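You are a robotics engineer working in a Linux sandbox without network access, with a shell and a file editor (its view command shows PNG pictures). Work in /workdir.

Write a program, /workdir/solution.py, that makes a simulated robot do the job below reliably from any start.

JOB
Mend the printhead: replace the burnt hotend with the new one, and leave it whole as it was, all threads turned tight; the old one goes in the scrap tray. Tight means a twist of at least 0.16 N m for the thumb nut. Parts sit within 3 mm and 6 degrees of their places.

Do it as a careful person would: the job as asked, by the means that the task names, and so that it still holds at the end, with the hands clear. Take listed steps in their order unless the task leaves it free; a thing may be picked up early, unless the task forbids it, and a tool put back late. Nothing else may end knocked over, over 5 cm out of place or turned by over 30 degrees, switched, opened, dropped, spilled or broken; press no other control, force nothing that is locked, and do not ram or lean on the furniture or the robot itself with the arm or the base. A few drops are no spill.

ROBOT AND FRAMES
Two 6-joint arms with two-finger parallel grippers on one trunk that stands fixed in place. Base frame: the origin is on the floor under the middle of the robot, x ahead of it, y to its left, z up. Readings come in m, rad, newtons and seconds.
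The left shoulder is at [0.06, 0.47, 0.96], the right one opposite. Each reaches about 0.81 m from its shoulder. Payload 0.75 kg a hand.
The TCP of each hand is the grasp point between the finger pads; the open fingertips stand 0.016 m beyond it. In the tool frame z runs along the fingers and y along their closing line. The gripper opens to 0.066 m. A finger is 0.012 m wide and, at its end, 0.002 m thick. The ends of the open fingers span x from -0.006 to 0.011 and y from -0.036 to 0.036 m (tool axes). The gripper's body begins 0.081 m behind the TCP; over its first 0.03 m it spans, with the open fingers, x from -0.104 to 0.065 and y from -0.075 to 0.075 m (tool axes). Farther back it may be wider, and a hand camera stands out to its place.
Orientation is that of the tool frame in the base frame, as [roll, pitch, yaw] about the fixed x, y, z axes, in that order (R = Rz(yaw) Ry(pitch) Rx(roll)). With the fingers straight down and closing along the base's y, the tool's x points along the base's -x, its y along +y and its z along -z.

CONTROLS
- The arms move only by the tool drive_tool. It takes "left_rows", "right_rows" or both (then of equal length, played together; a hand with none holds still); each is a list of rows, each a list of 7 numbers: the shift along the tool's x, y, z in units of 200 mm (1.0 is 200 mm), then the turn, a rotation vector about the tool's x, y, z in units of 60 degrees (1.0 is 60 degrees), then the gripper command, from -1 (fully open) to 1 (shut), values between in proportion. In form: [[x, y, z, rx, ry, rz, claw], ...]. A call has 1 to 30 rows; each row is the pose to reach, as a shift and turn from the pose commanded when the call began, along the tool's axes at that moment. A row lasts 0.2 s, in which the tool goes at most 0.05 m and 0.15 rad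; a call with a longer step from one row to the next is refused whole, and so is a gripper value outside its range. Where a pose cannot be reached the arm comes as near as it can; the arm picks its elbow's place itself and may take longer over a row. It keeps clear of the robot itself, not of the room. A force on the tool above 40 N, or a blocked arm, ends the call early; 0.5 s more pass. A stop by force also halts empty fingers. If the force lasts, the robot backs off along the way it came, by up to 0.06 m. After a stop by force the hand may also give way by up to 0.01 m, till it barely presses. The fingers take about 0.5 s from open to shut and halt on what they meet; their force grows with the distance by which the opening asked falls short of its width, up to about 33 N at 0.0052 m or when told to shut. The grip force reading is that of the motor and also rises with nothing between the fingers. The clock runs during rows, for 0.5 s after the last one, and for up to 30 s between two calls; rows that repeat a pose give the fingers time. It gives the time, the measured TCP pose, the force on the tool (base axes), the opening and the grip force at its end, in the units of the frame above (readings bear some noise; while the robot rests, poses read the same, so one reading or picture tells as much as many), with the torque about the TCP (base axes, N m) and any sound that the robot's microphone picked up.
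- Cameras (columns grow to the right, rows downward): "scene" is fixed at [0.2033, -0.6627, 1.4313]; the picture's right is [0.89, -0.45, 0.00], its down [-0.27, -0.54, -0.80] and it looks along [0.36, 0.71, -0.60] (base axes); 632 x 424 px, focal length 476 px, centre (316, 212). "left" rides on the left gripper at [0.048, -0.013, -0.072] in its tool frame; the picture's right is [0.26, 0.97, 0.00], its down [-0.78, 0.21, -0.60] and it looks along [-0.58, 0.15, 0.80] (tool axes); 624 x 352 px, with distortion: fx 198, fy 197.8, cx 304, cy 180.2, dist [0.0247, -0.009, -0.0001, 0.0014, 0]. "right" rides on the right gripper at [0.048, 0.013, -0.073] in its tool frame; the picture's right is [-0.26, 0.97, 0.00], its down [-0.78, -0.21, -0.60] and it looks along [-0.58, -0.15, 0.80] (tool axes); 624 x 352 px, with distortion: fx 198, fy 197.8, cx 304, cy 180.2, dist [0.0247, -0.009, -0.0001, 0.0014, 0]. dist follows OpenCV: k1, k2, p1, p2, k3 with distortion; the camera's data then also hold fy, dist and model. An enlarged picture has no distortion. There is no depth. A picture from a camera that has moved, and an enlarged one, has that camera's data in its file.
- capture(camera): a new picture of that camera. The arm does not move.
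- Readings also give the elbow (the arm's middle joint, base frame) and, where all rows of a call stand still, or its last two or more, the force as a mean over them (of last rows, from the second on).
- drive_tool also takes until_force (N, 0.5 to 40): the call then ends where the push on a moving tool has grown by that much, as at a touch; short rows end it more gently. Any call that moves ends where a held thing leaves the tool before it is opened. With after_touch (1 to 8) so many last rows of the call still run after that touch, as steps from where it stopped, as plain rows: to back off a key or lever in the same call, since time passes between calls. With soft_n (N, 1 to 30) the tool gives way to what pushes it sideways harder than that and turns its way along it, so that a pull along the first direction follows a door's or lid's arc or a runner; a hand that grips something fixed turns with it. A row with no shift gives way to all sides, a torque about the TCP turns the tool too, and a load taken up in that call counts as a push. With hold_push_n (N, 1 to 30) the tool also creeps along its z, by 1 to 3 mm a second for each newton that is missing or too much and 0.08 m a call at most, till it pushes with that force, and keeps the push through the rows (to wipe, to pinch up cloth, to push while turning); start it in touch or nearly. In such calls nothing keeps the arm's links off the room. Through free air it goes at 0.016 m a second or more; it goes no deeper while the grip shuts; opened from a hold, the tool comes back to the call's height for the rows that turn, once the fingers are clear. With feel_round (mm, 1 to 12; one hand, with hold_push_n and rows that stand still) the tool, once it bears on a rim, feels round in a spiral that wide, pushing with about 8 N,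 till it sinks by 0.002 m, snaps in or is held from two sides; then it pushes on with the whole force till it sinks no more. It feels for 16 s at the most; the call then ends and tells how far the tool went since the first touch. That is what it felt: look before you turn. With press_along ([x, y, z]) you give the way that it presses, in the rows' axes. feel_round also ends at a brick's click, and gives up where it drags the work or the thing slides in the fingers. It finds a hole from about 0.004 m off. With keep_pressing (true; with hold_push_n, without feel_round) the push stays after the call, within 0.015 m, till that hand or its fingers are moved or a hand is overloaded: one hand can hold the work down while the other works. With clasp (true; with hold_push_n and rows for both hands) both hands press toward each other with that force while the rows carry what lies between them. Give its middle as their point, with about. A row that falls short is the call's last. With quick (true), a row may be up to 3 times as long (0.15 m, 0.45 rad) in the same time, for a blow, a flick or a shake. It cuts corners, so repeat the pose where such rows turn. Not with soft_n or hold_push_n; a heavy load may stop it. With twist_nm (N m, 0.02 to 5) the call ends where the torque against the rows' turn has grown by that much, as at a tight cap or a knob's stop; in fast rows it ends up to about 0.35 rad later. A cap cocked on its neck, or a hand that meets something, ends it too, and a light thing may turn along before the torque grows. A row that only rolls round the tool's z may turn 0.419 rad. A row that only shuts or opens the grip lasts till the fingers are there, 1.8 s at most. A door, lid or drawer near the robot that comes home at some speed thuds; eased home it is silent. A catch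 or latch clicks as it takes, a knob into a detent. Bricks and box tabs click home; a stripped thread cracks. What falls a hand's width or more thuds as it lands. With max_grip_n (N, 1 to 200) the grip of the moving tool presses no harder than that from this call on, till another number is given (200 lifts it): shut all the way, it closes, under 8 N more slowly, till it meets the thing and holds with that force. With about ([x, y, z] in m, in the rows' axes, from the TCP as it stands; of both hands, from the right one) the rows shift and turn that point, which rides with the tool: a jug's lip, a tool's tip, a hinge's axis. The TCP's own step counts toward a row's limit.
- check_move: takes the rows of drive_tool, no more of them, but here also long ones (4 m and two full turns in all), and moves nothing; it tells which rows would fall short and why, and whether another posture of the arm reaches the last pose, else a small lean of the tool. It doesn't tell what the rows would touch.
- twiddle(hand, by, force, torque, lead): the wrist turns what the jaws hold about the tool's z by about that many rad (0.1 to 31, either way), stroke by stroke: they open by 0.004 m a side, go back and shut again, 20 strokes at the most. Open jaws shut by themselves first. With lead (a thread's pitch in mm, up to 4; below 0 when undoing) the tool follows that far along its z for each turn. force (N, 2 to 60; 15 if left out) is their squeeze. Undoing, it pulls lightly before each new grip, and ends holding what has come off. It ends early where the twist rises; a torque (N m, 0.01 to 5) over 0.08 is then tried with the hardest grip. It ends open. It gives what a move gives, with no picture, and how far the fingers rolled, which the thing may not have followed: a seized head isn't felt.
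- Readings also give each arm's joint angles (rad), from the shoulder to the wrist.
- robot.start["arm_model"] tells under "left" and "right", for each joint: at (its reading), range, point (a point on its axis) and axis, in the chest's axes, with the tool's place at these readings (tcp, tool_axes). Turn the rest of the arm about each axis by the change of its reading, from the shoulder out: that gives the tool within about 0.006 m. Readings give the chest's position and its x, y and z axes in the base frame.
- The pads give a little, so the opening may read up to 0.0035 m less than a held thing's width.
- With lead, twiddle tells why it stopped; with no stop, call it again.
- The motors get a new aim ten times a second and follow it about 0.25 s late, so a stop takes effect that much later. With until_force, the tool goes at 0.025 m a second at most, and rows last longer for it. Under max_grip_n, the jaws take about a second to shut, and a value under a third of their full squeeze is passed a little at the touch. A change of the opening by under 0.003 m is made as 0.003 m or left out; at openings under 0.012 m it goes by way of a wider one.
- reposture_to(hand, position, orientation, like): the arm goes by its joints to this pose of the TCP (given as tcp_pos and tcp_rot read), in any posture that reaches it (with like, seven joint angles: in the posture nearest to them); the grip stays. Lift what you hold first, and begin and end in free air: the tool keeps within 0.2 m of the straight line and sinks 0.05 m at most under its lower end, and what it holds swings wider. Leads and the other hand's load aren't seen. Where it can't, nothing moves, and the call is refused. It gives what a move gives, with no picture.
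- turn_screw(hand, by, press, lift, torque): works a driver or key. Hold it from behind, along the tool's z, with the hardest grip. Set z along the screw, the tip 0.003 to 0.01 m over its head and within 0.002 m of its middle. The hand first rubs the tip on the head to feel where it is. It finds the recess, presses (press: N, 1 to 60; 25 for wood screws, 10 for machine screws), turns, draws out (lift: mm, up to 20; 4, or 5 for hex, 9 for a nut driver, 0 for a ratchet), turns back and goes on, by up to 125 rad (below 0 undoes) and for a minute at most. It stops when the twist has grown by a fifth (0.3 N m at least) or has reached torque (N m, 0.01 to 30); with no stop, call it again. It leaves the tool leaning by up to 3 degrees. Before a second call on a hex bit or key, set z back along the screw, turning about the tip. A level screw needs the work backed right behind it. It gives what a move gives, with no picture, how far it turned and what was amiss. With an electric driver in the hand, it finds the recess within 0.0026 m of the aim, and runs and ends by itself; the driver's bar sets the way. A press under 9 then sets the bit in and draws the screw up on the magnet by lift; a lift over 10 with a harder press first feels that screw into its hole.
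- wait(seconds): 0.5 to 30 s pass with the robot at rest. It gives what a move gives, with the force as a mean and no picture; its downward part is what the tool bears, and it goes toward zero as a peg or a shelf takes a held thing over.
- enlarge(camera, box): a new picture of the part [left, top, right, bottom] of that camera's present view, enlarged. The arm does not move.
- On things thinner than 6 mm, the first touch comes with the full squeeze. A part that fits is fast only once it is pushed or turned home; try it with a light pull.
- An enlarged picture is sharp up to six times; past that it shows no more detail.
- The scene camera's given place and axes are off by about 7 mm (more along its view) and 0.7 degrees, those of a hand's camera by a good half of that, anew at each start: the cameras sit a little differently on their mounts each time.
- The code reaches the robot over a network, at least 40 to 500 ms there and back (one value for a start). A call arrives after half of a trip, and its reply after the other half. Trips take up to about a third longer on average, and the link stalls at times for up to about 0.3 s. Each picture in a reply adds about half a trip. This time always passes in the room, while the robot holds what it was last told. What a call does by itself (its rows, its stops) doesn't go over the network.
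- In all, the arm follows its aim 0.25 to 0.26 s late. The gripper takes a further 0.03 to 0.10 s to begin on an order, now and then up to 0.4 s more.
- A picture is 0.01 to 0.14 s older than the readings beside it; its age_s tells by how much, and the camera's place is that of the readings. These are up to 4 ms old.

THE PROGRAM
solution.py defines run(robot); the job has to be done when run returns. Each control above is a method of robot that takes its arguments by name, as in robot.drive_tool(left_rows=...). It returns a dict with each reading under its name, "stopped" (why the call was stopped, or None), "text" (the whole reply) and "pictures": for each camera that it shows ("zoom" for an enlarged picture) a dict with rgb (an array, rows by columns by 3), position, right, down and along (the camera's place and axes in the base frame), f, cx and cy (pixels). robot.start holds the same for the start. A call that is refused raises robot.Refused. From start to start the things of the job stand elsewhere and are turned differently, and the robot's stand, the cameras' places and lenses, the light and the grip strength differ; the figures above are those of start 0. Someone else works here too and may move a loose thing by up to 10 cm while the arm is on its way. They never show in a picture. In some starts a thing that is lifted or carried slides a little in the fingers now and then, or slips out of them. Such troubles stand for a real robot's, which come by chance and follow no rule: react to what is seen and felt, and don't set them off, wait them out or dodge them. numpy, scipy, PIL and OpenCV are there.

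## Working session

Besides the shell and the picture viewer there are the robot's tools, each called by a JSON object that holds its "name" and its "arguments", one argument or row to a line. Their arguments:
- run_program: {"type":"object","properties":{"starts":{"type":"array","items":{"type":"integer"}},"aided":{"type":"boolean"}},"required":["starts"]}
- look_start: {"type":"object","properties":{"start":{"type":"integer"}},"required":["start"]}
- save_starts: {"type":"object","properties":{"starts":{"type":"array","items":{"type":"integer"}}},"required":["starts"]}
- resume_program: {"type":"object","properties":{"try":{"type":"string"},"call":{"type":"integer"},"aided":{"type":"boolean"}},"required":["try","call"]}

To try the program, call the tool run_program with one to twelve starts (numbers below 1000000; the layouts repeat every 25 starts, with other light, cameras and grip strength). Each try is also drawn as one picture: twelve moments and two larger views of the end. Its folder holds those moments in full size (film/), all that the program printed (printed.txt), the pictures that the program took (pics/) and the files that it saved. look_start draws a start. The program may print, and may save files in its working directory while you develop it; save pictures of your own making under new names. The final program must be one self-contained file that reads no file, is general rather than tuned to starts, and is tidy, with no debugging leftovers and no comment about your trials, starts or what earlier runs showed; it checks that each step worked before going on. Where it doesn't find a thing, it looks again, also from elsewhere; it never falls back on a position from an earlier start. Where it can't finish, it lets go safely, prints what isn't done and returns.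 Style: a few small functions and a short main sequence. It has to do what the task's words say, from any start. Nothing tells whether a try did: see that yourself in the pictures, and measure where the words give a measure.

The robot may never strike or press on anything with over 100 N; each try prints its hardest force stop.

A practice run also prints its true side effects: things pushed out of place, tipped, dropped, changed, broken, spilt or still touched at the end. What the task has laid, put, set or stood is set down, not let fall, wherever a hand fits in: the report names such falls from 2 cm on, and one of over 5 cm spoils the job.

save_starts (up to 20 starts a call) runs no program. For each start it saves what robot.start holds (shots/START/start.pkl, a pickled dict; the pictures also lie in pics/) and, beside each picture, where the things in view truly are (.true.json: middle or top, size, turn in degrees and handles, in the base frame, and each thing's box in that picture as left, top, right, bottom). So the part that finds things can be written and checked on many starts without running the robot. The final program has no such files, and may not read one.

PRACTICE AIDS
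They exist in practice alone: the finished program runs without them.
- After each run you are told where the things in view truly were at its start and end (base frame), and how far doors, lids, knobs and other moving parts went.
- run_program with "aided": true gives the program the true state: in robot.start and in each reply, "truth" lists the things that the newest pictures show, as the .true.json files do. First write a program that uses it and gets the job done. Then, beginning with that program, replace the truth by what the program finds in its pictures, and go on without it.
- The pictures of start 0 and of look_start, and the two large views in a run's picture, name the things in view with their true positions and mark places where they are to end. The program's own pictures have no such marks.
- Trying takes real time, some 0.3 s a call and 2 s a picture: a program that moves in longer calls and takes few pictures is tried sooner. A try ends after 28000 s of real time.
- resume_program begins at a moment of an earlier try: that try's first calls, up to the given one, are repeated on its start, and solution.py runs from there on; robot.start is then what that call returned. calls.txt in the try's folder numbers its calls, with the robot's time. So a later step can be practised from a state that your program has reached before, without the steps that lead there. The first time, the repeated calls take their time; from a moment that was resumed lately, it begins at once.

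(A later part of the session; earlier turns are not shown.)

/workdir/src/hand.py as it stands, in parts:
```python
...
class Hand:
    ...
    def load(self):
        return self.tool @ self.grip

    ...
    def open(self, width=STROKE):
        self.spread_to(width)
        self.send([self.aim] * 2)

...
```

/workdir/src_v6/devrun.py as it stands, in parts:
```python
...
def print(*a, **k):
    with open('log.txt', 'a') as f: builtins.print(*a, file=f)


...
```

View /workdir/tmp/a.png

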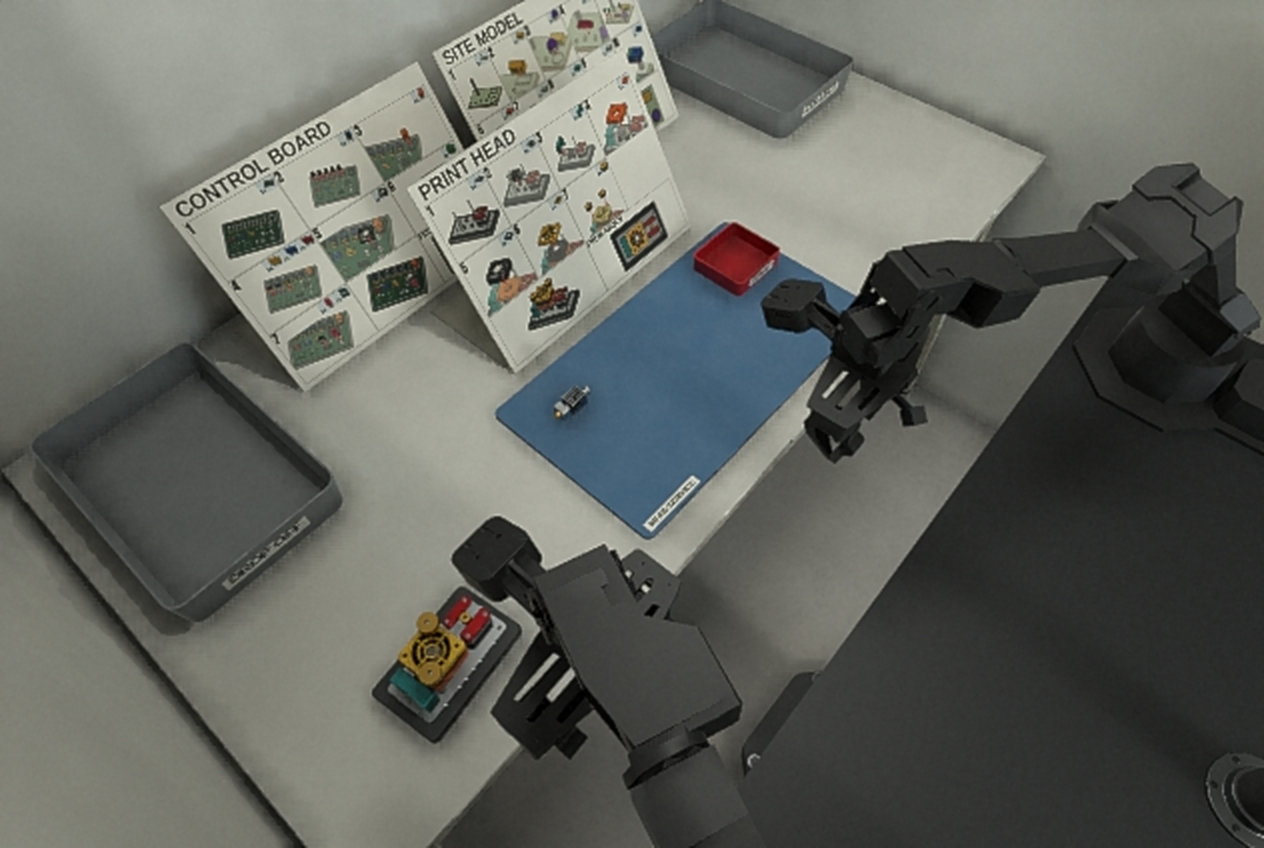

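```bash
cd /workdir && cat > tmp/wall.py <<'E'
import json,numpy as np,cv2,glob,sys
tiles=[]
for s in range(25):
    d=json.load(open(f'/workdir/shots/{s}/pics/000_scene.json')); im=cv2.imread(f'/workdir/shots/{s}/pics/000_scene.png')
    xs=np.arange(1.15,0.25,-0.003); ys=np.arange(0.9,-0.9,-0.003)
    X=np.stack([*np.meshgrid(xs,ys,indexing='ij'),np.full((len(xs),len(ys)),0.74)],-1)-d['position']
    z=X@d['along']; u=X@d['right']/z*d['f']+d['cx']; v=X@d['down']/z*d['f']+d['cy']
    u[z<0]=-9
    t=cv2.remap(im,u.astype('f'),v.astype('f'),cv2.INTER_LINEAR)
    for y in (0.6,0.7,-0.6,-0.7):
        c=int((0.9-y)/0.003); t[::6,c]=(0,0,255)
    cv2.putText(t,str(s),(5,20),0,0.7,(0,255,255),2)
    tiles.append(t)
for k,sel in enumerate([range(0,12),range(12,24)]):
    T=[tiles[i] for i in sel]
    cv2.imwrite(f'/workdir/tmp/w{k}.png',np.vstack([np.hstack(T[i:i+3]) for i in range(0,12,3)]))
E
python3 tmp/wall.py; ls shots/0 shots/0/pics
```

```text
shots/0:
pics
start.pkl

shots/0/pics:
000_left.json
000_left.png
000_left.true.json
000_right.json
000_right.png
000_right.true.json
000_scene.json
000_scene.png
000_scene.true.json
```

View /workdir/tmp/w0.png

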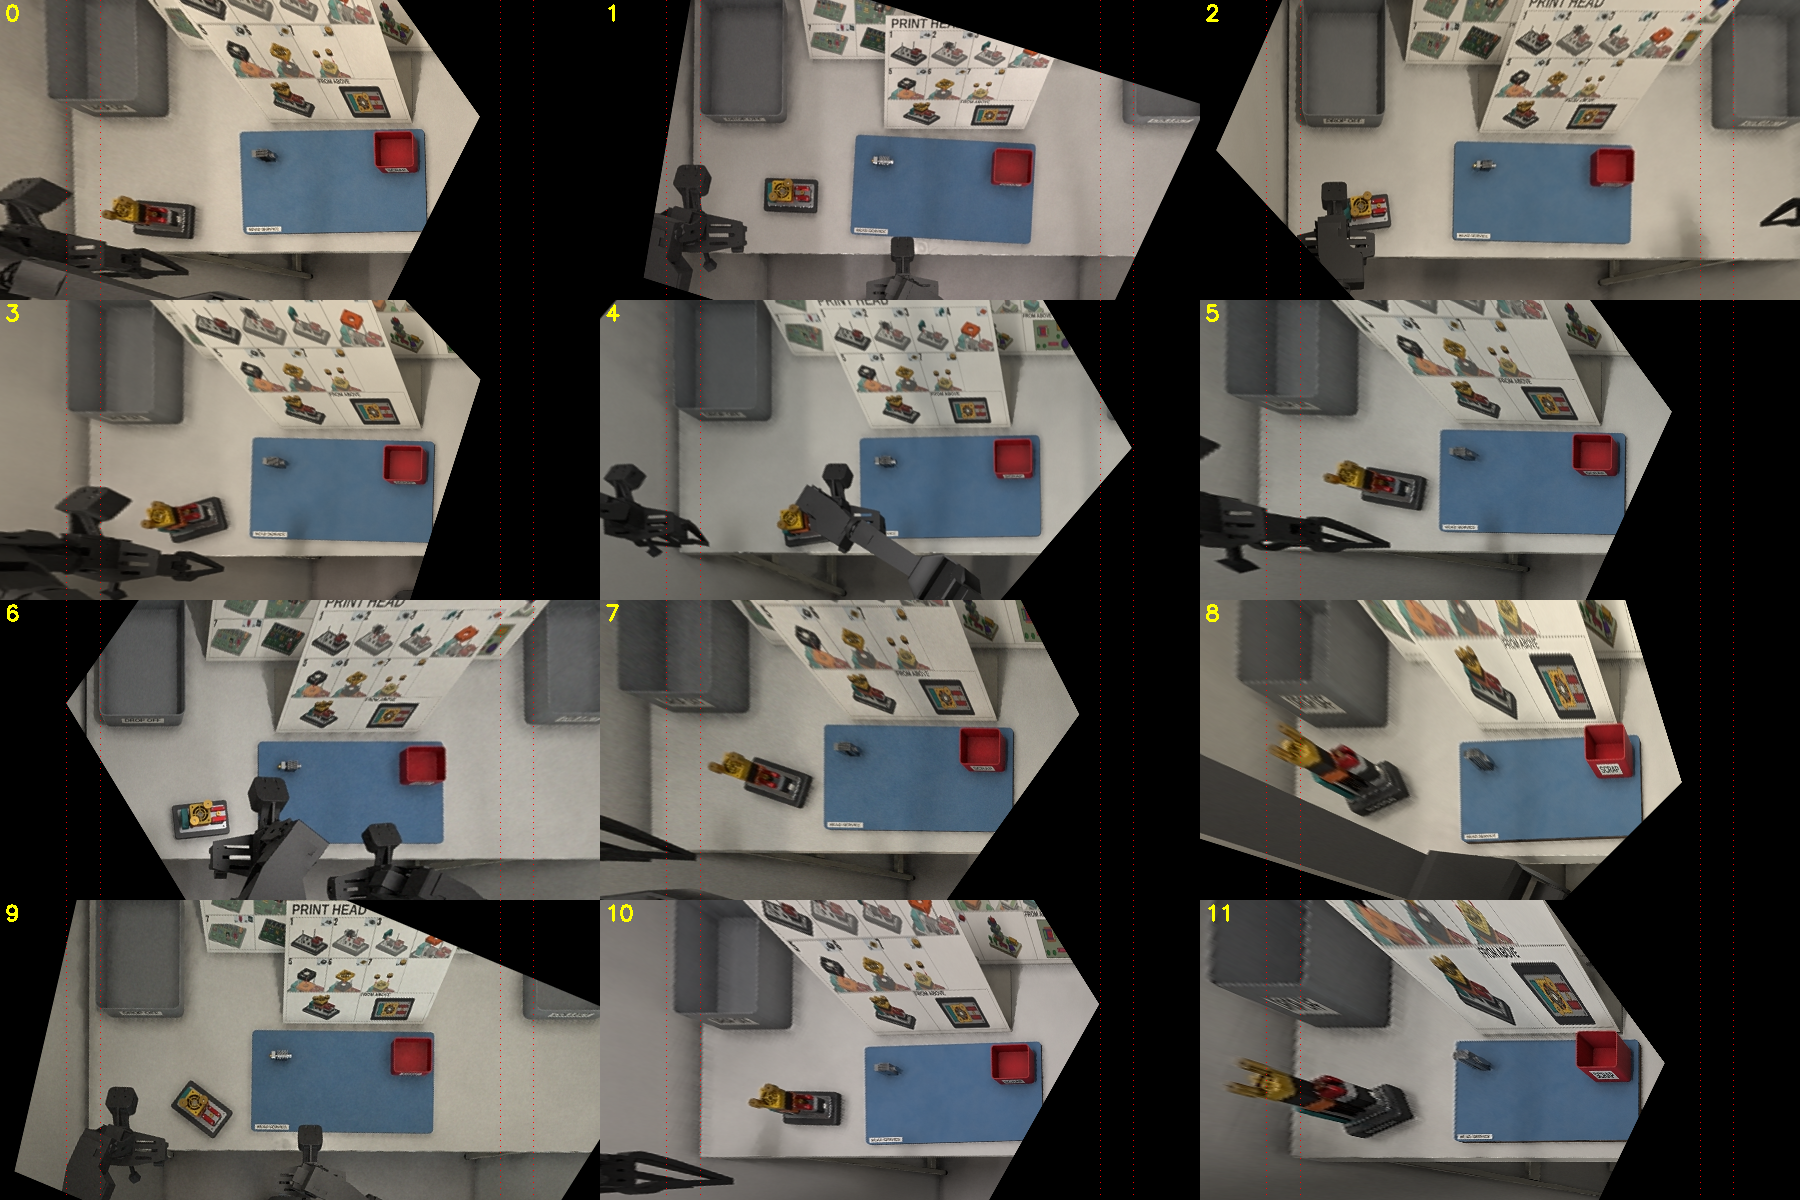

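```bash
cd /workdir && cat > tmp/wall2.py <<'E'
import json,numpy as np,pickle
for s in range(25):
    things={}
    for c in ('scene','left','right'):
        j=json.load(open(f'/workdir/shots/{s}/pics/000_{c}.true.json'))
        for t in (j if isinstance(j,list) else j.get('things',j)):
            things.setdefault(t['name'],t)
    if s==0: print(list(things)); print(things.get('drop off tray')); print(things.get('print head board'))
    g=lambda n:(things[n].get('centre') or things[n].get('top'))[:2]+[things[n].get('yaw')] if n in things else None
    st=pickle.load(open(f'/workdir/shots/{s}/start.pkl','rb'))
    print(s,'drop',g('drop off tray'),'mat',g('print head board'),'tray',g('scrap tray'),'stand',g('print head stand'),'L',st['left_tcp_pos'], 'leaf',g('print head leaflet'))
E
python3 tmp/wall2.py
```

```text
['print head stand', 'new hotend', 'clamp plate', 'heat sink fan', 'fan guard', 'air duct', 'thumb nut', 'scrap tray', 'print head board']
None
{'name': 'print head board', 'centre': [0.591, -0.129, 0.744], 'size': [0.54, 0.3, 0.008], 'yaw': -89.0, 'tilt': 0, 'foot_top_z': [0.74, 0.748], 'box': [250, 191, 526, 424]}
0 drop None mat [0.591, -0.129, -89.0] tray [0.665, -0.323, -89.0] stand [0.478, 0.362, -95.0] L [0.3253, 0.4887, 1.0144] leaf None
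1 drop None mat [0.584, -0.118, -93.0] tray [0.644, -0.316, -93.0] stand [0.561, 0.337, -92.0] L [0.3958, 0.3832, 1.105] leaf None
2 drop None mat None tray [0.65, -0.33, -91.0] stand [0.516, 0.411, -83.0] L [0.3204, 0.4799, 1.0028] leaf None
3 drop None mat [0.583, -0.126, -92.0] tray [0.648, -0.323, -92.0] stand [0.494, 0.303, -74.0] L [0.3747, 0.4029, 1.0328] leaf None
4 drop None mat [0.582, -0.137, -89.0] tray [0.655, -0.331, -89.0] stand [0.461, 0.282, -81.0] L [0.3218, 0.3754, 1.0168] leaf None
5 drop None mat [0.593, -0.115, -90.0] tray [0.663, -0.31, -90.0] stand [0.565, 0.281, -99.0] L [0.3328, 0.2543, 1.0779] leaf None
6 drop None mat [0.582, -0.138, -90.0] tray [0.651, -0.333, -90.0] stand [0.501, 0.302, -84.0] L [0.3167, 0.2742, 1.087] leaf None
7 drop None mat [0.596, -0.086, -90.0] tray [0.665, -0.281, -90.0] stand [0.578, 0.309, -109.0] L [0.3208, 0.3269, 1.01] leaf None
8 drop None mat [0.58, -0.158, -88.0] tray [0.656, -0.351, -88.0] stand [0.579, 0.365, -66.0] L [0.3564, 0.3416, 1.0969] leaf None
9 drop None mat [0.592, -0.118, -90.0] tray [0.661, -0.314, -90.0] stand [0.507, 0.298, -127.0] L [0.3497, 0.3693, 1.0206] leaf None
10 drop None mat [0.577, -0.155, -89.0] tray [0.652, -0.348, -89.0] stand [0.533, 0.273, -91.0] L [0.3622, 0.2672, 1.0601] leaf None
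11 drop None mat [0.583, -0.141, -89.0] tray [0.654, -0.335, -89.0] stand [0.517, 0.355, -66.0] L [0.3859, 0.3801, 1.0425] leaf None
12 drop None mat [0.576, -0.127, -90.0] tray [0.644, -0.323, -90.0] stand [0.467, 0.356, -106.0] L [0.3784, 0.4448, 1.0637] leaf None
13 drop None mat [0.58, -0.14, -91.0] tray [0.646, -0.336, -91.0] stand [0.503, 0.291, -90.0] L [0.4189, 0.3635, 1.0912] leaf None
14 drop None mat [0.593, -0.128, -89.0] tray [0.668, -0.321, -89.0] stand [0.496, 0.305, -70.0] L [0.336, 0.2927, 1.0278] leaf None
15 drop None mat [0.578, -0.15, -90.0] tray [0.648, -0.345, -90.0] stand [0.483, 0.403, -55.0] L [0.3246, 0.3541, 1.0951] leaf None
16 drop None mat [0.595, -0.137, -90.0] tray [0.666, -0.332, -90.0] stand [0.529, 0.385, -90.0] L [0.3787, 0.3987, 1.06] leaf None
17 drop None mat [0.592, -0.124, -89.0] tray [0.667, -0.317, -89.0] stand [0.514, 0.286, -65.0] L [0.3972, 0.3771, 1.0643] leaf None
18 drop None mat [0.583, -0.151, -87.0] tray [0.662, -0.342, -87.0] stand [0.556, 0.349, -118.0] L [0.3463, 0.3042, 1.0513] leaf None
19 drop None mat [0.579, -0.141, -89.0] tray [0.654, -0.334, -89.0] stand [0.57, 0.381, -130.0] L [0.292, 0.384, 1.034] leaf None
20 drop None mat [0.578, -0.143, -90.0] tray [0.65, -0.338, -90.0] stand [0.516, 0.284, -100.0] L [0.3112, 0.3496, 1.0801] leaf None
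21 drop None mat [0.585, -0.127, -89.0] tray [0.659, -0.32, -89.0] stand [0.583, 0.28, -105.0] L [0.4236, 0.3428, 1.0469] leaf None
22 drop None mat [0.581, -0.126, -92.0] tray [0.644, -0.323, -92.0] stand [0.567, 0.366, -74.0] L [0.3456, 0.318, 1.0808] leaf None
23 drop None mat [0.575, -0.119, -89.0] tray [0.647, -0.313, -89.0] stand [0.575, 0.448, -119.0] L [0.2855, 0.3632, 1.0882] leaf None
24 drop None mat [0.578, -0.123, -91.0] tray [0.645, -0.319, -91.0] stand [0.517, 0.344, -64.0] L [0.3475, 0.4322, 1.0815] leaf None
```

View /workdir/tmp/w1.png

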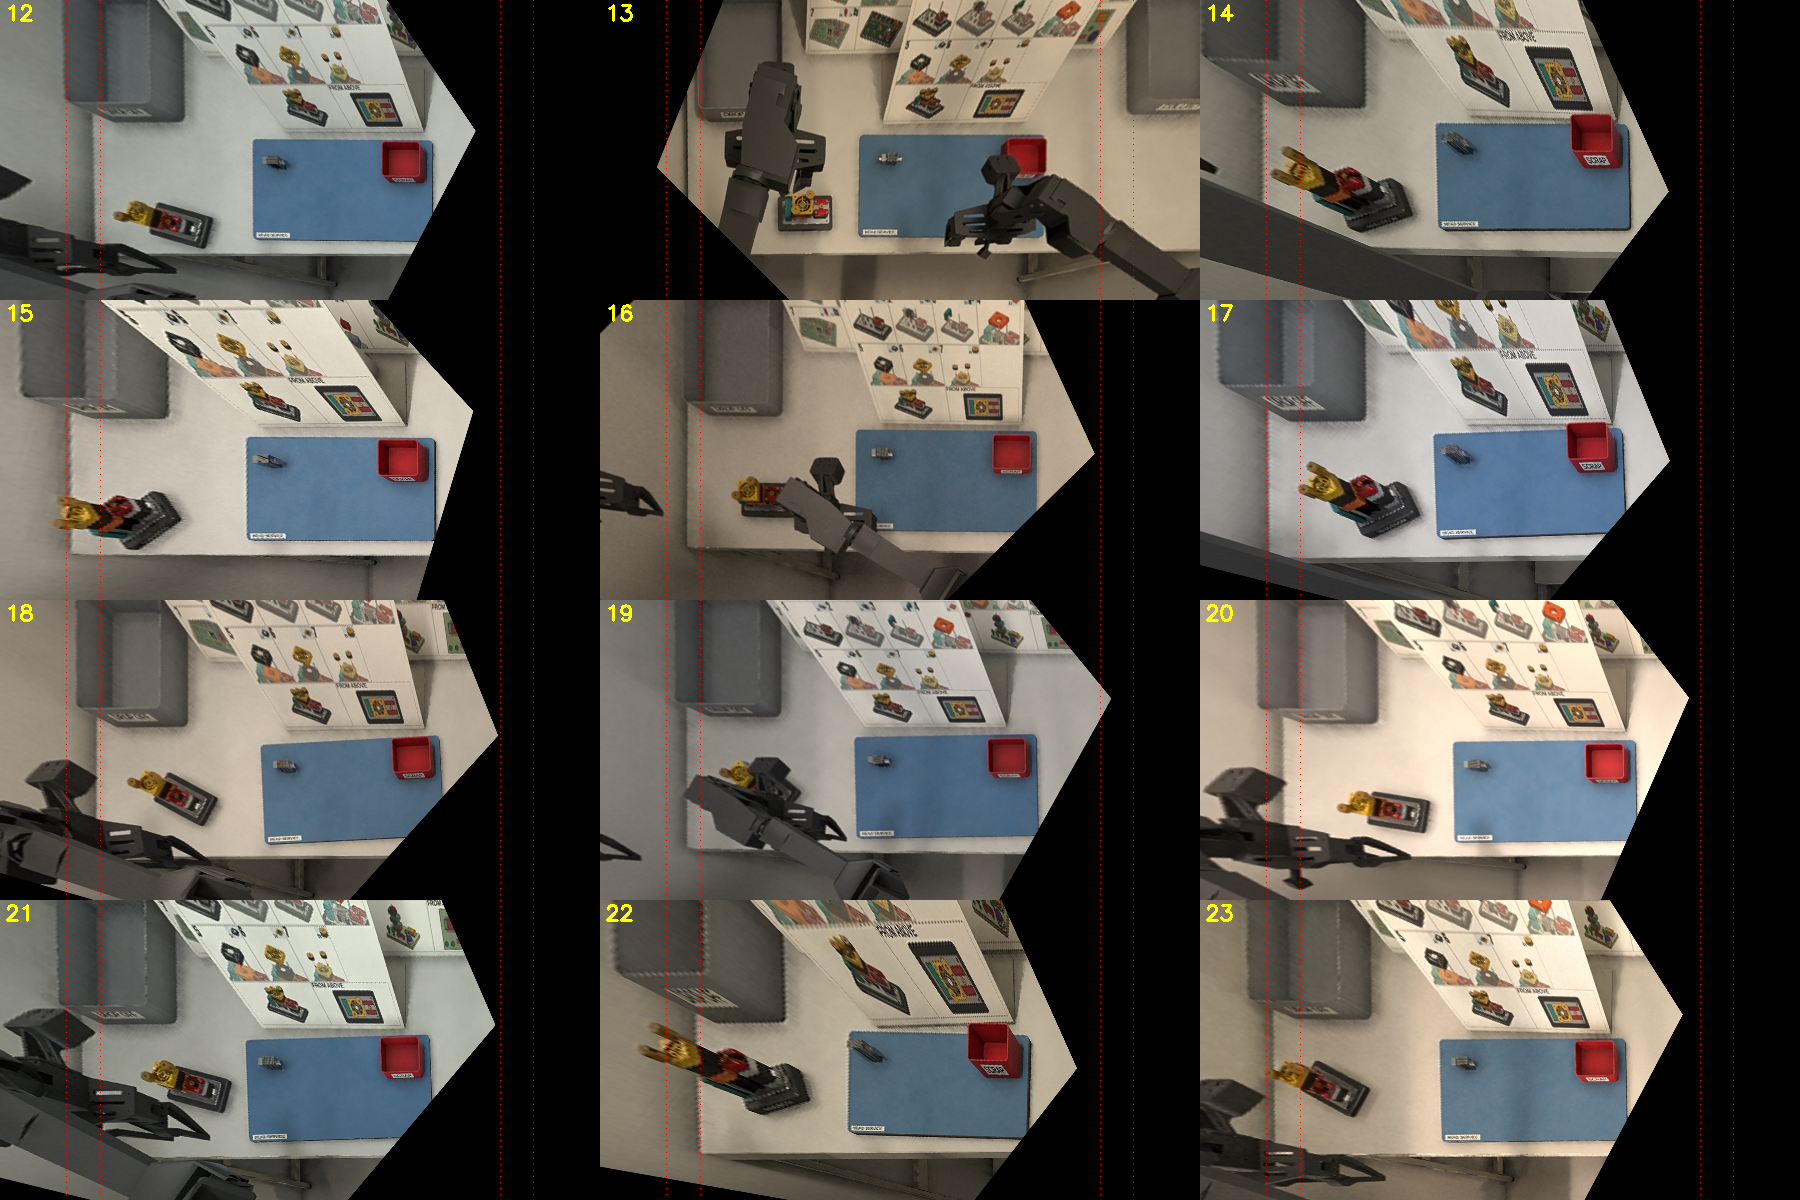

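```bash
cd /workdir && cat > tmp/wall3.py <<'E'
import pickle,glob,numpy as np,re
from scipy.spatial.transform import Rotation as Ro
rows={}
for d in sorted(glob.glob('/workdir/runs/0[34]*_start*')):
    try: L=pickle.load(open(d+'/log.pkl','rb'))
    except Exception: continue
    s=int(d.split('start')[1]); f={}; best=(0,)
    for n,name,k,r in L:
        for t in r.get('truth') or []:
            if t['name'] in ('drop off tray','print head leaflet','print head board'): f[t['name']]=t['centre'][:2]+[t['yaw']]
        if name=='drive_tool' and 'left_rows' in k:
            R=Ro.from_euler('xyz',r['left_tcp_rot']).as_matrix(); p=np.array(r['left_tcp_pos'])
            if p[1]>0.47 and (abs(r['left_wrist_force'][1])>7): print('  ',d[-12:],n,p,np.round(R[:,0],2),r['left_wrist_force'],r['left_wrist_torque'])
            y=(p+R@np.array([-0.104,0,-0.1]))[1]
            best=max(best,(round(y,3),n))
    rows.setdefault(s%25,[]).append((s,f.get('drop off tray'),f.get('print head leaflet'),f.get('print head board'),best))
for k in sorted(rows):
    for r in rows[k][-2:]: print(k,*r)
E
python3 tmp/wall3.py
```

```text
   /039_start23 111 [0.5065 0.5429 0.7583] [-0.46 -0.89  0.01] [-9.0, -8.7, 2.6] [1.01, -0.49, 0.08]
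   /039_start23 112 [0.5065 0.5428 0.7584] [-0.46 -0.89  0.01] [-4.5, -7.4, 0.4] [0.53, -0.11, 0.12]
   /039_start23 164 [0.6162 0.5452 0.7968] [-0.48 -0.87 -0.  ] [-6.8, -8.5, 2.1] [1.32, -0.65, -0.02]
   /039_start23 166 [0.62   0.5463 0.7788] [-0.49 -0.87 -0.01] [9.3, -7.6, 3.4] [1.57, -0.22, -0.12]
   /039_start23 167 [0.6188 0.5463 0.7781] [-0.5  -0.87 -0.01] [-4.6, -7.6, 0.2] [1.12, -0.41, -0.14]
   /040_start25 159 [0.4803 0.5353 0.7815] [-0.01 -1.   -0.01] [-0.8, -13.2, 5.9] [2.51, -0.13, 0.11]
   /040_start25 161 [0.4821 0.5346 0.7604] [-0.01 -1.    0.  ] [3.0, -17.0, 8.6] [3.11, -0.04, 0.24]
   /040_start25 162 [0.4819 0.5345 0.7603] [-0.01 -1.    0.  ] [7.0, -15.5, 6.6] [3.17, 0.24, 0.12]
   /040_start27 112 [0.5304 0.5355 0.7909] [ 0.06 -1.   -0.02] [2.6, -14.0, 6.3] [2.82, 0.0, 0.14]
   /040_start27 114 [0.5308 0.5345 0.7721] [ 0.07 -1.   -0.01] [-1.6, -15.2, 5.1] [2.36, -0.19, 0.16]
0 25 [0.958, 0.47, -90.0] [0.862, -0.15, -90.0] [0.591, -0.129, -89.0] (np.float64(0.639), 162)
1 26 [0.958, 0.47, -90.0] [0.862, -0.15, -90.0] [0.584, -0.118, -93.0] (np.float64(0.603), 288)
2 27 [0.958, 0.47, -90.0] [0.862, -0.15, -90.0] [0.584, -0.134, -91.0] (np.float64(0.637), 115)
3 28 [0.958, 0.47, -90.0] [0.862, -0.15, -90.0] [0.583, -0.126, -92.0] (np.float64(0.634), 36)
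4 29 [0.958, 0.52, -90.0] [0.855, -0.108, -90.0] [0.582, -0.137, -89.0] (np.float64(0.571), 131)
5 30 [0.958, 0.52, -90.0] [0.862, -0.1, -90.0] [0.593, -0.115, -90.0] (np.float64(0.577), 274)
6 6 [0.958, 0.47, -90.0] [0.857, -0.13, -90.0] [0.582, -0.138, -90.0] (np.float64(0.42), 291)
6 31 [0.958, 0.47, -90.0] [0.857, -0.13, -90.0] [0.582, -0.138, -90.0] (np.float64(0.596), 321)
7 7 [0.958, 0.52, -90.0] [0.862, -0.1, -90.0] [0.596, -0.086, -90.0] (np.float64(0.513), 154)
7 32 [0.958, 0.52, -90.0] [0.862, -0.1, -90.0] [0.596, -0.086, -90.0] (np.float64(0.598), 368)
8 8 [0.958, 0.47, -90.0] [0.862, -0.15, -90.0] [0.58, -0.159, -88.0] (np.float64(0.599), 341)
8 33 [0.958, 0.47, -90.0] [0.862, -0.15, -90.0] [0.58, -0.159, -88.0] (np.float64(0.606), 283)
9 34 [0.958, 0.47, -90.0] [0.862, -0.15, -90.0] [0.592, -0.118, -90.0] (np.float64(0.632), 46)
10 35 [0.958, 0.47, -90.0] [0.859, -0.118, -89.0] [0.577, -0.155, -89.0] (np.float64(0.594), 143)
11 11 [0.958, 0.47, -90.0] [0.854, -0.14, -89.0] [0.583, -0.141, -89.0] (np.float64(0.604), 331)
11 36 [0.958, 0.47, -90.0] [0.854, -0.14, -89.0] [0.583, -0.141, -89.0] (np.float64(0.595), 109)
17 17 [0.958, 0.47, -90.0] [0.862, -0.15, -90.0] [0.592, -0.124, -89.0] (np.float64(0.591), 153)
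18 18 [0.958, 0.47, -90.0] [0.863, -0.158, -90.0] [0.583, -0.151, -87.0] (np.float64(0.591), 349)
19 19 [0.958, 0.47, -90.0] [0.852, -0.108, -89.0] [0.579, -0.141, -89.0] (np.float64(0.58), 264)
20 20 [0.958, 0.47, -90.0] [0.856, -0.175, -91.0] [0.578, -0.143, -90.0] (np.float64(0.61), 358)
21 21 [0.958, 0.47, -90.0] [0.86, -0.113, -91.0] [0.585, -0.127, -89.0] (np.float64(0.573), 277)
22 22 [0.958, 0.47, -90.0] [0.859, -0.14, -89.0] [0.581, -0.126, -92.0] (np.float64(0.602), 354)
23 23 [0.958, 0.47, -90.0] [0.844, -0.137, -91.0] [0.575, -0.119, -89.0] (np.float64(0.637), 380)
24 24 [0.958, 0.47, -90.0] [0.855, -0.187, -90.0] [0.578, -0.123, -91.0] (np.float64(0.596), 114)
```

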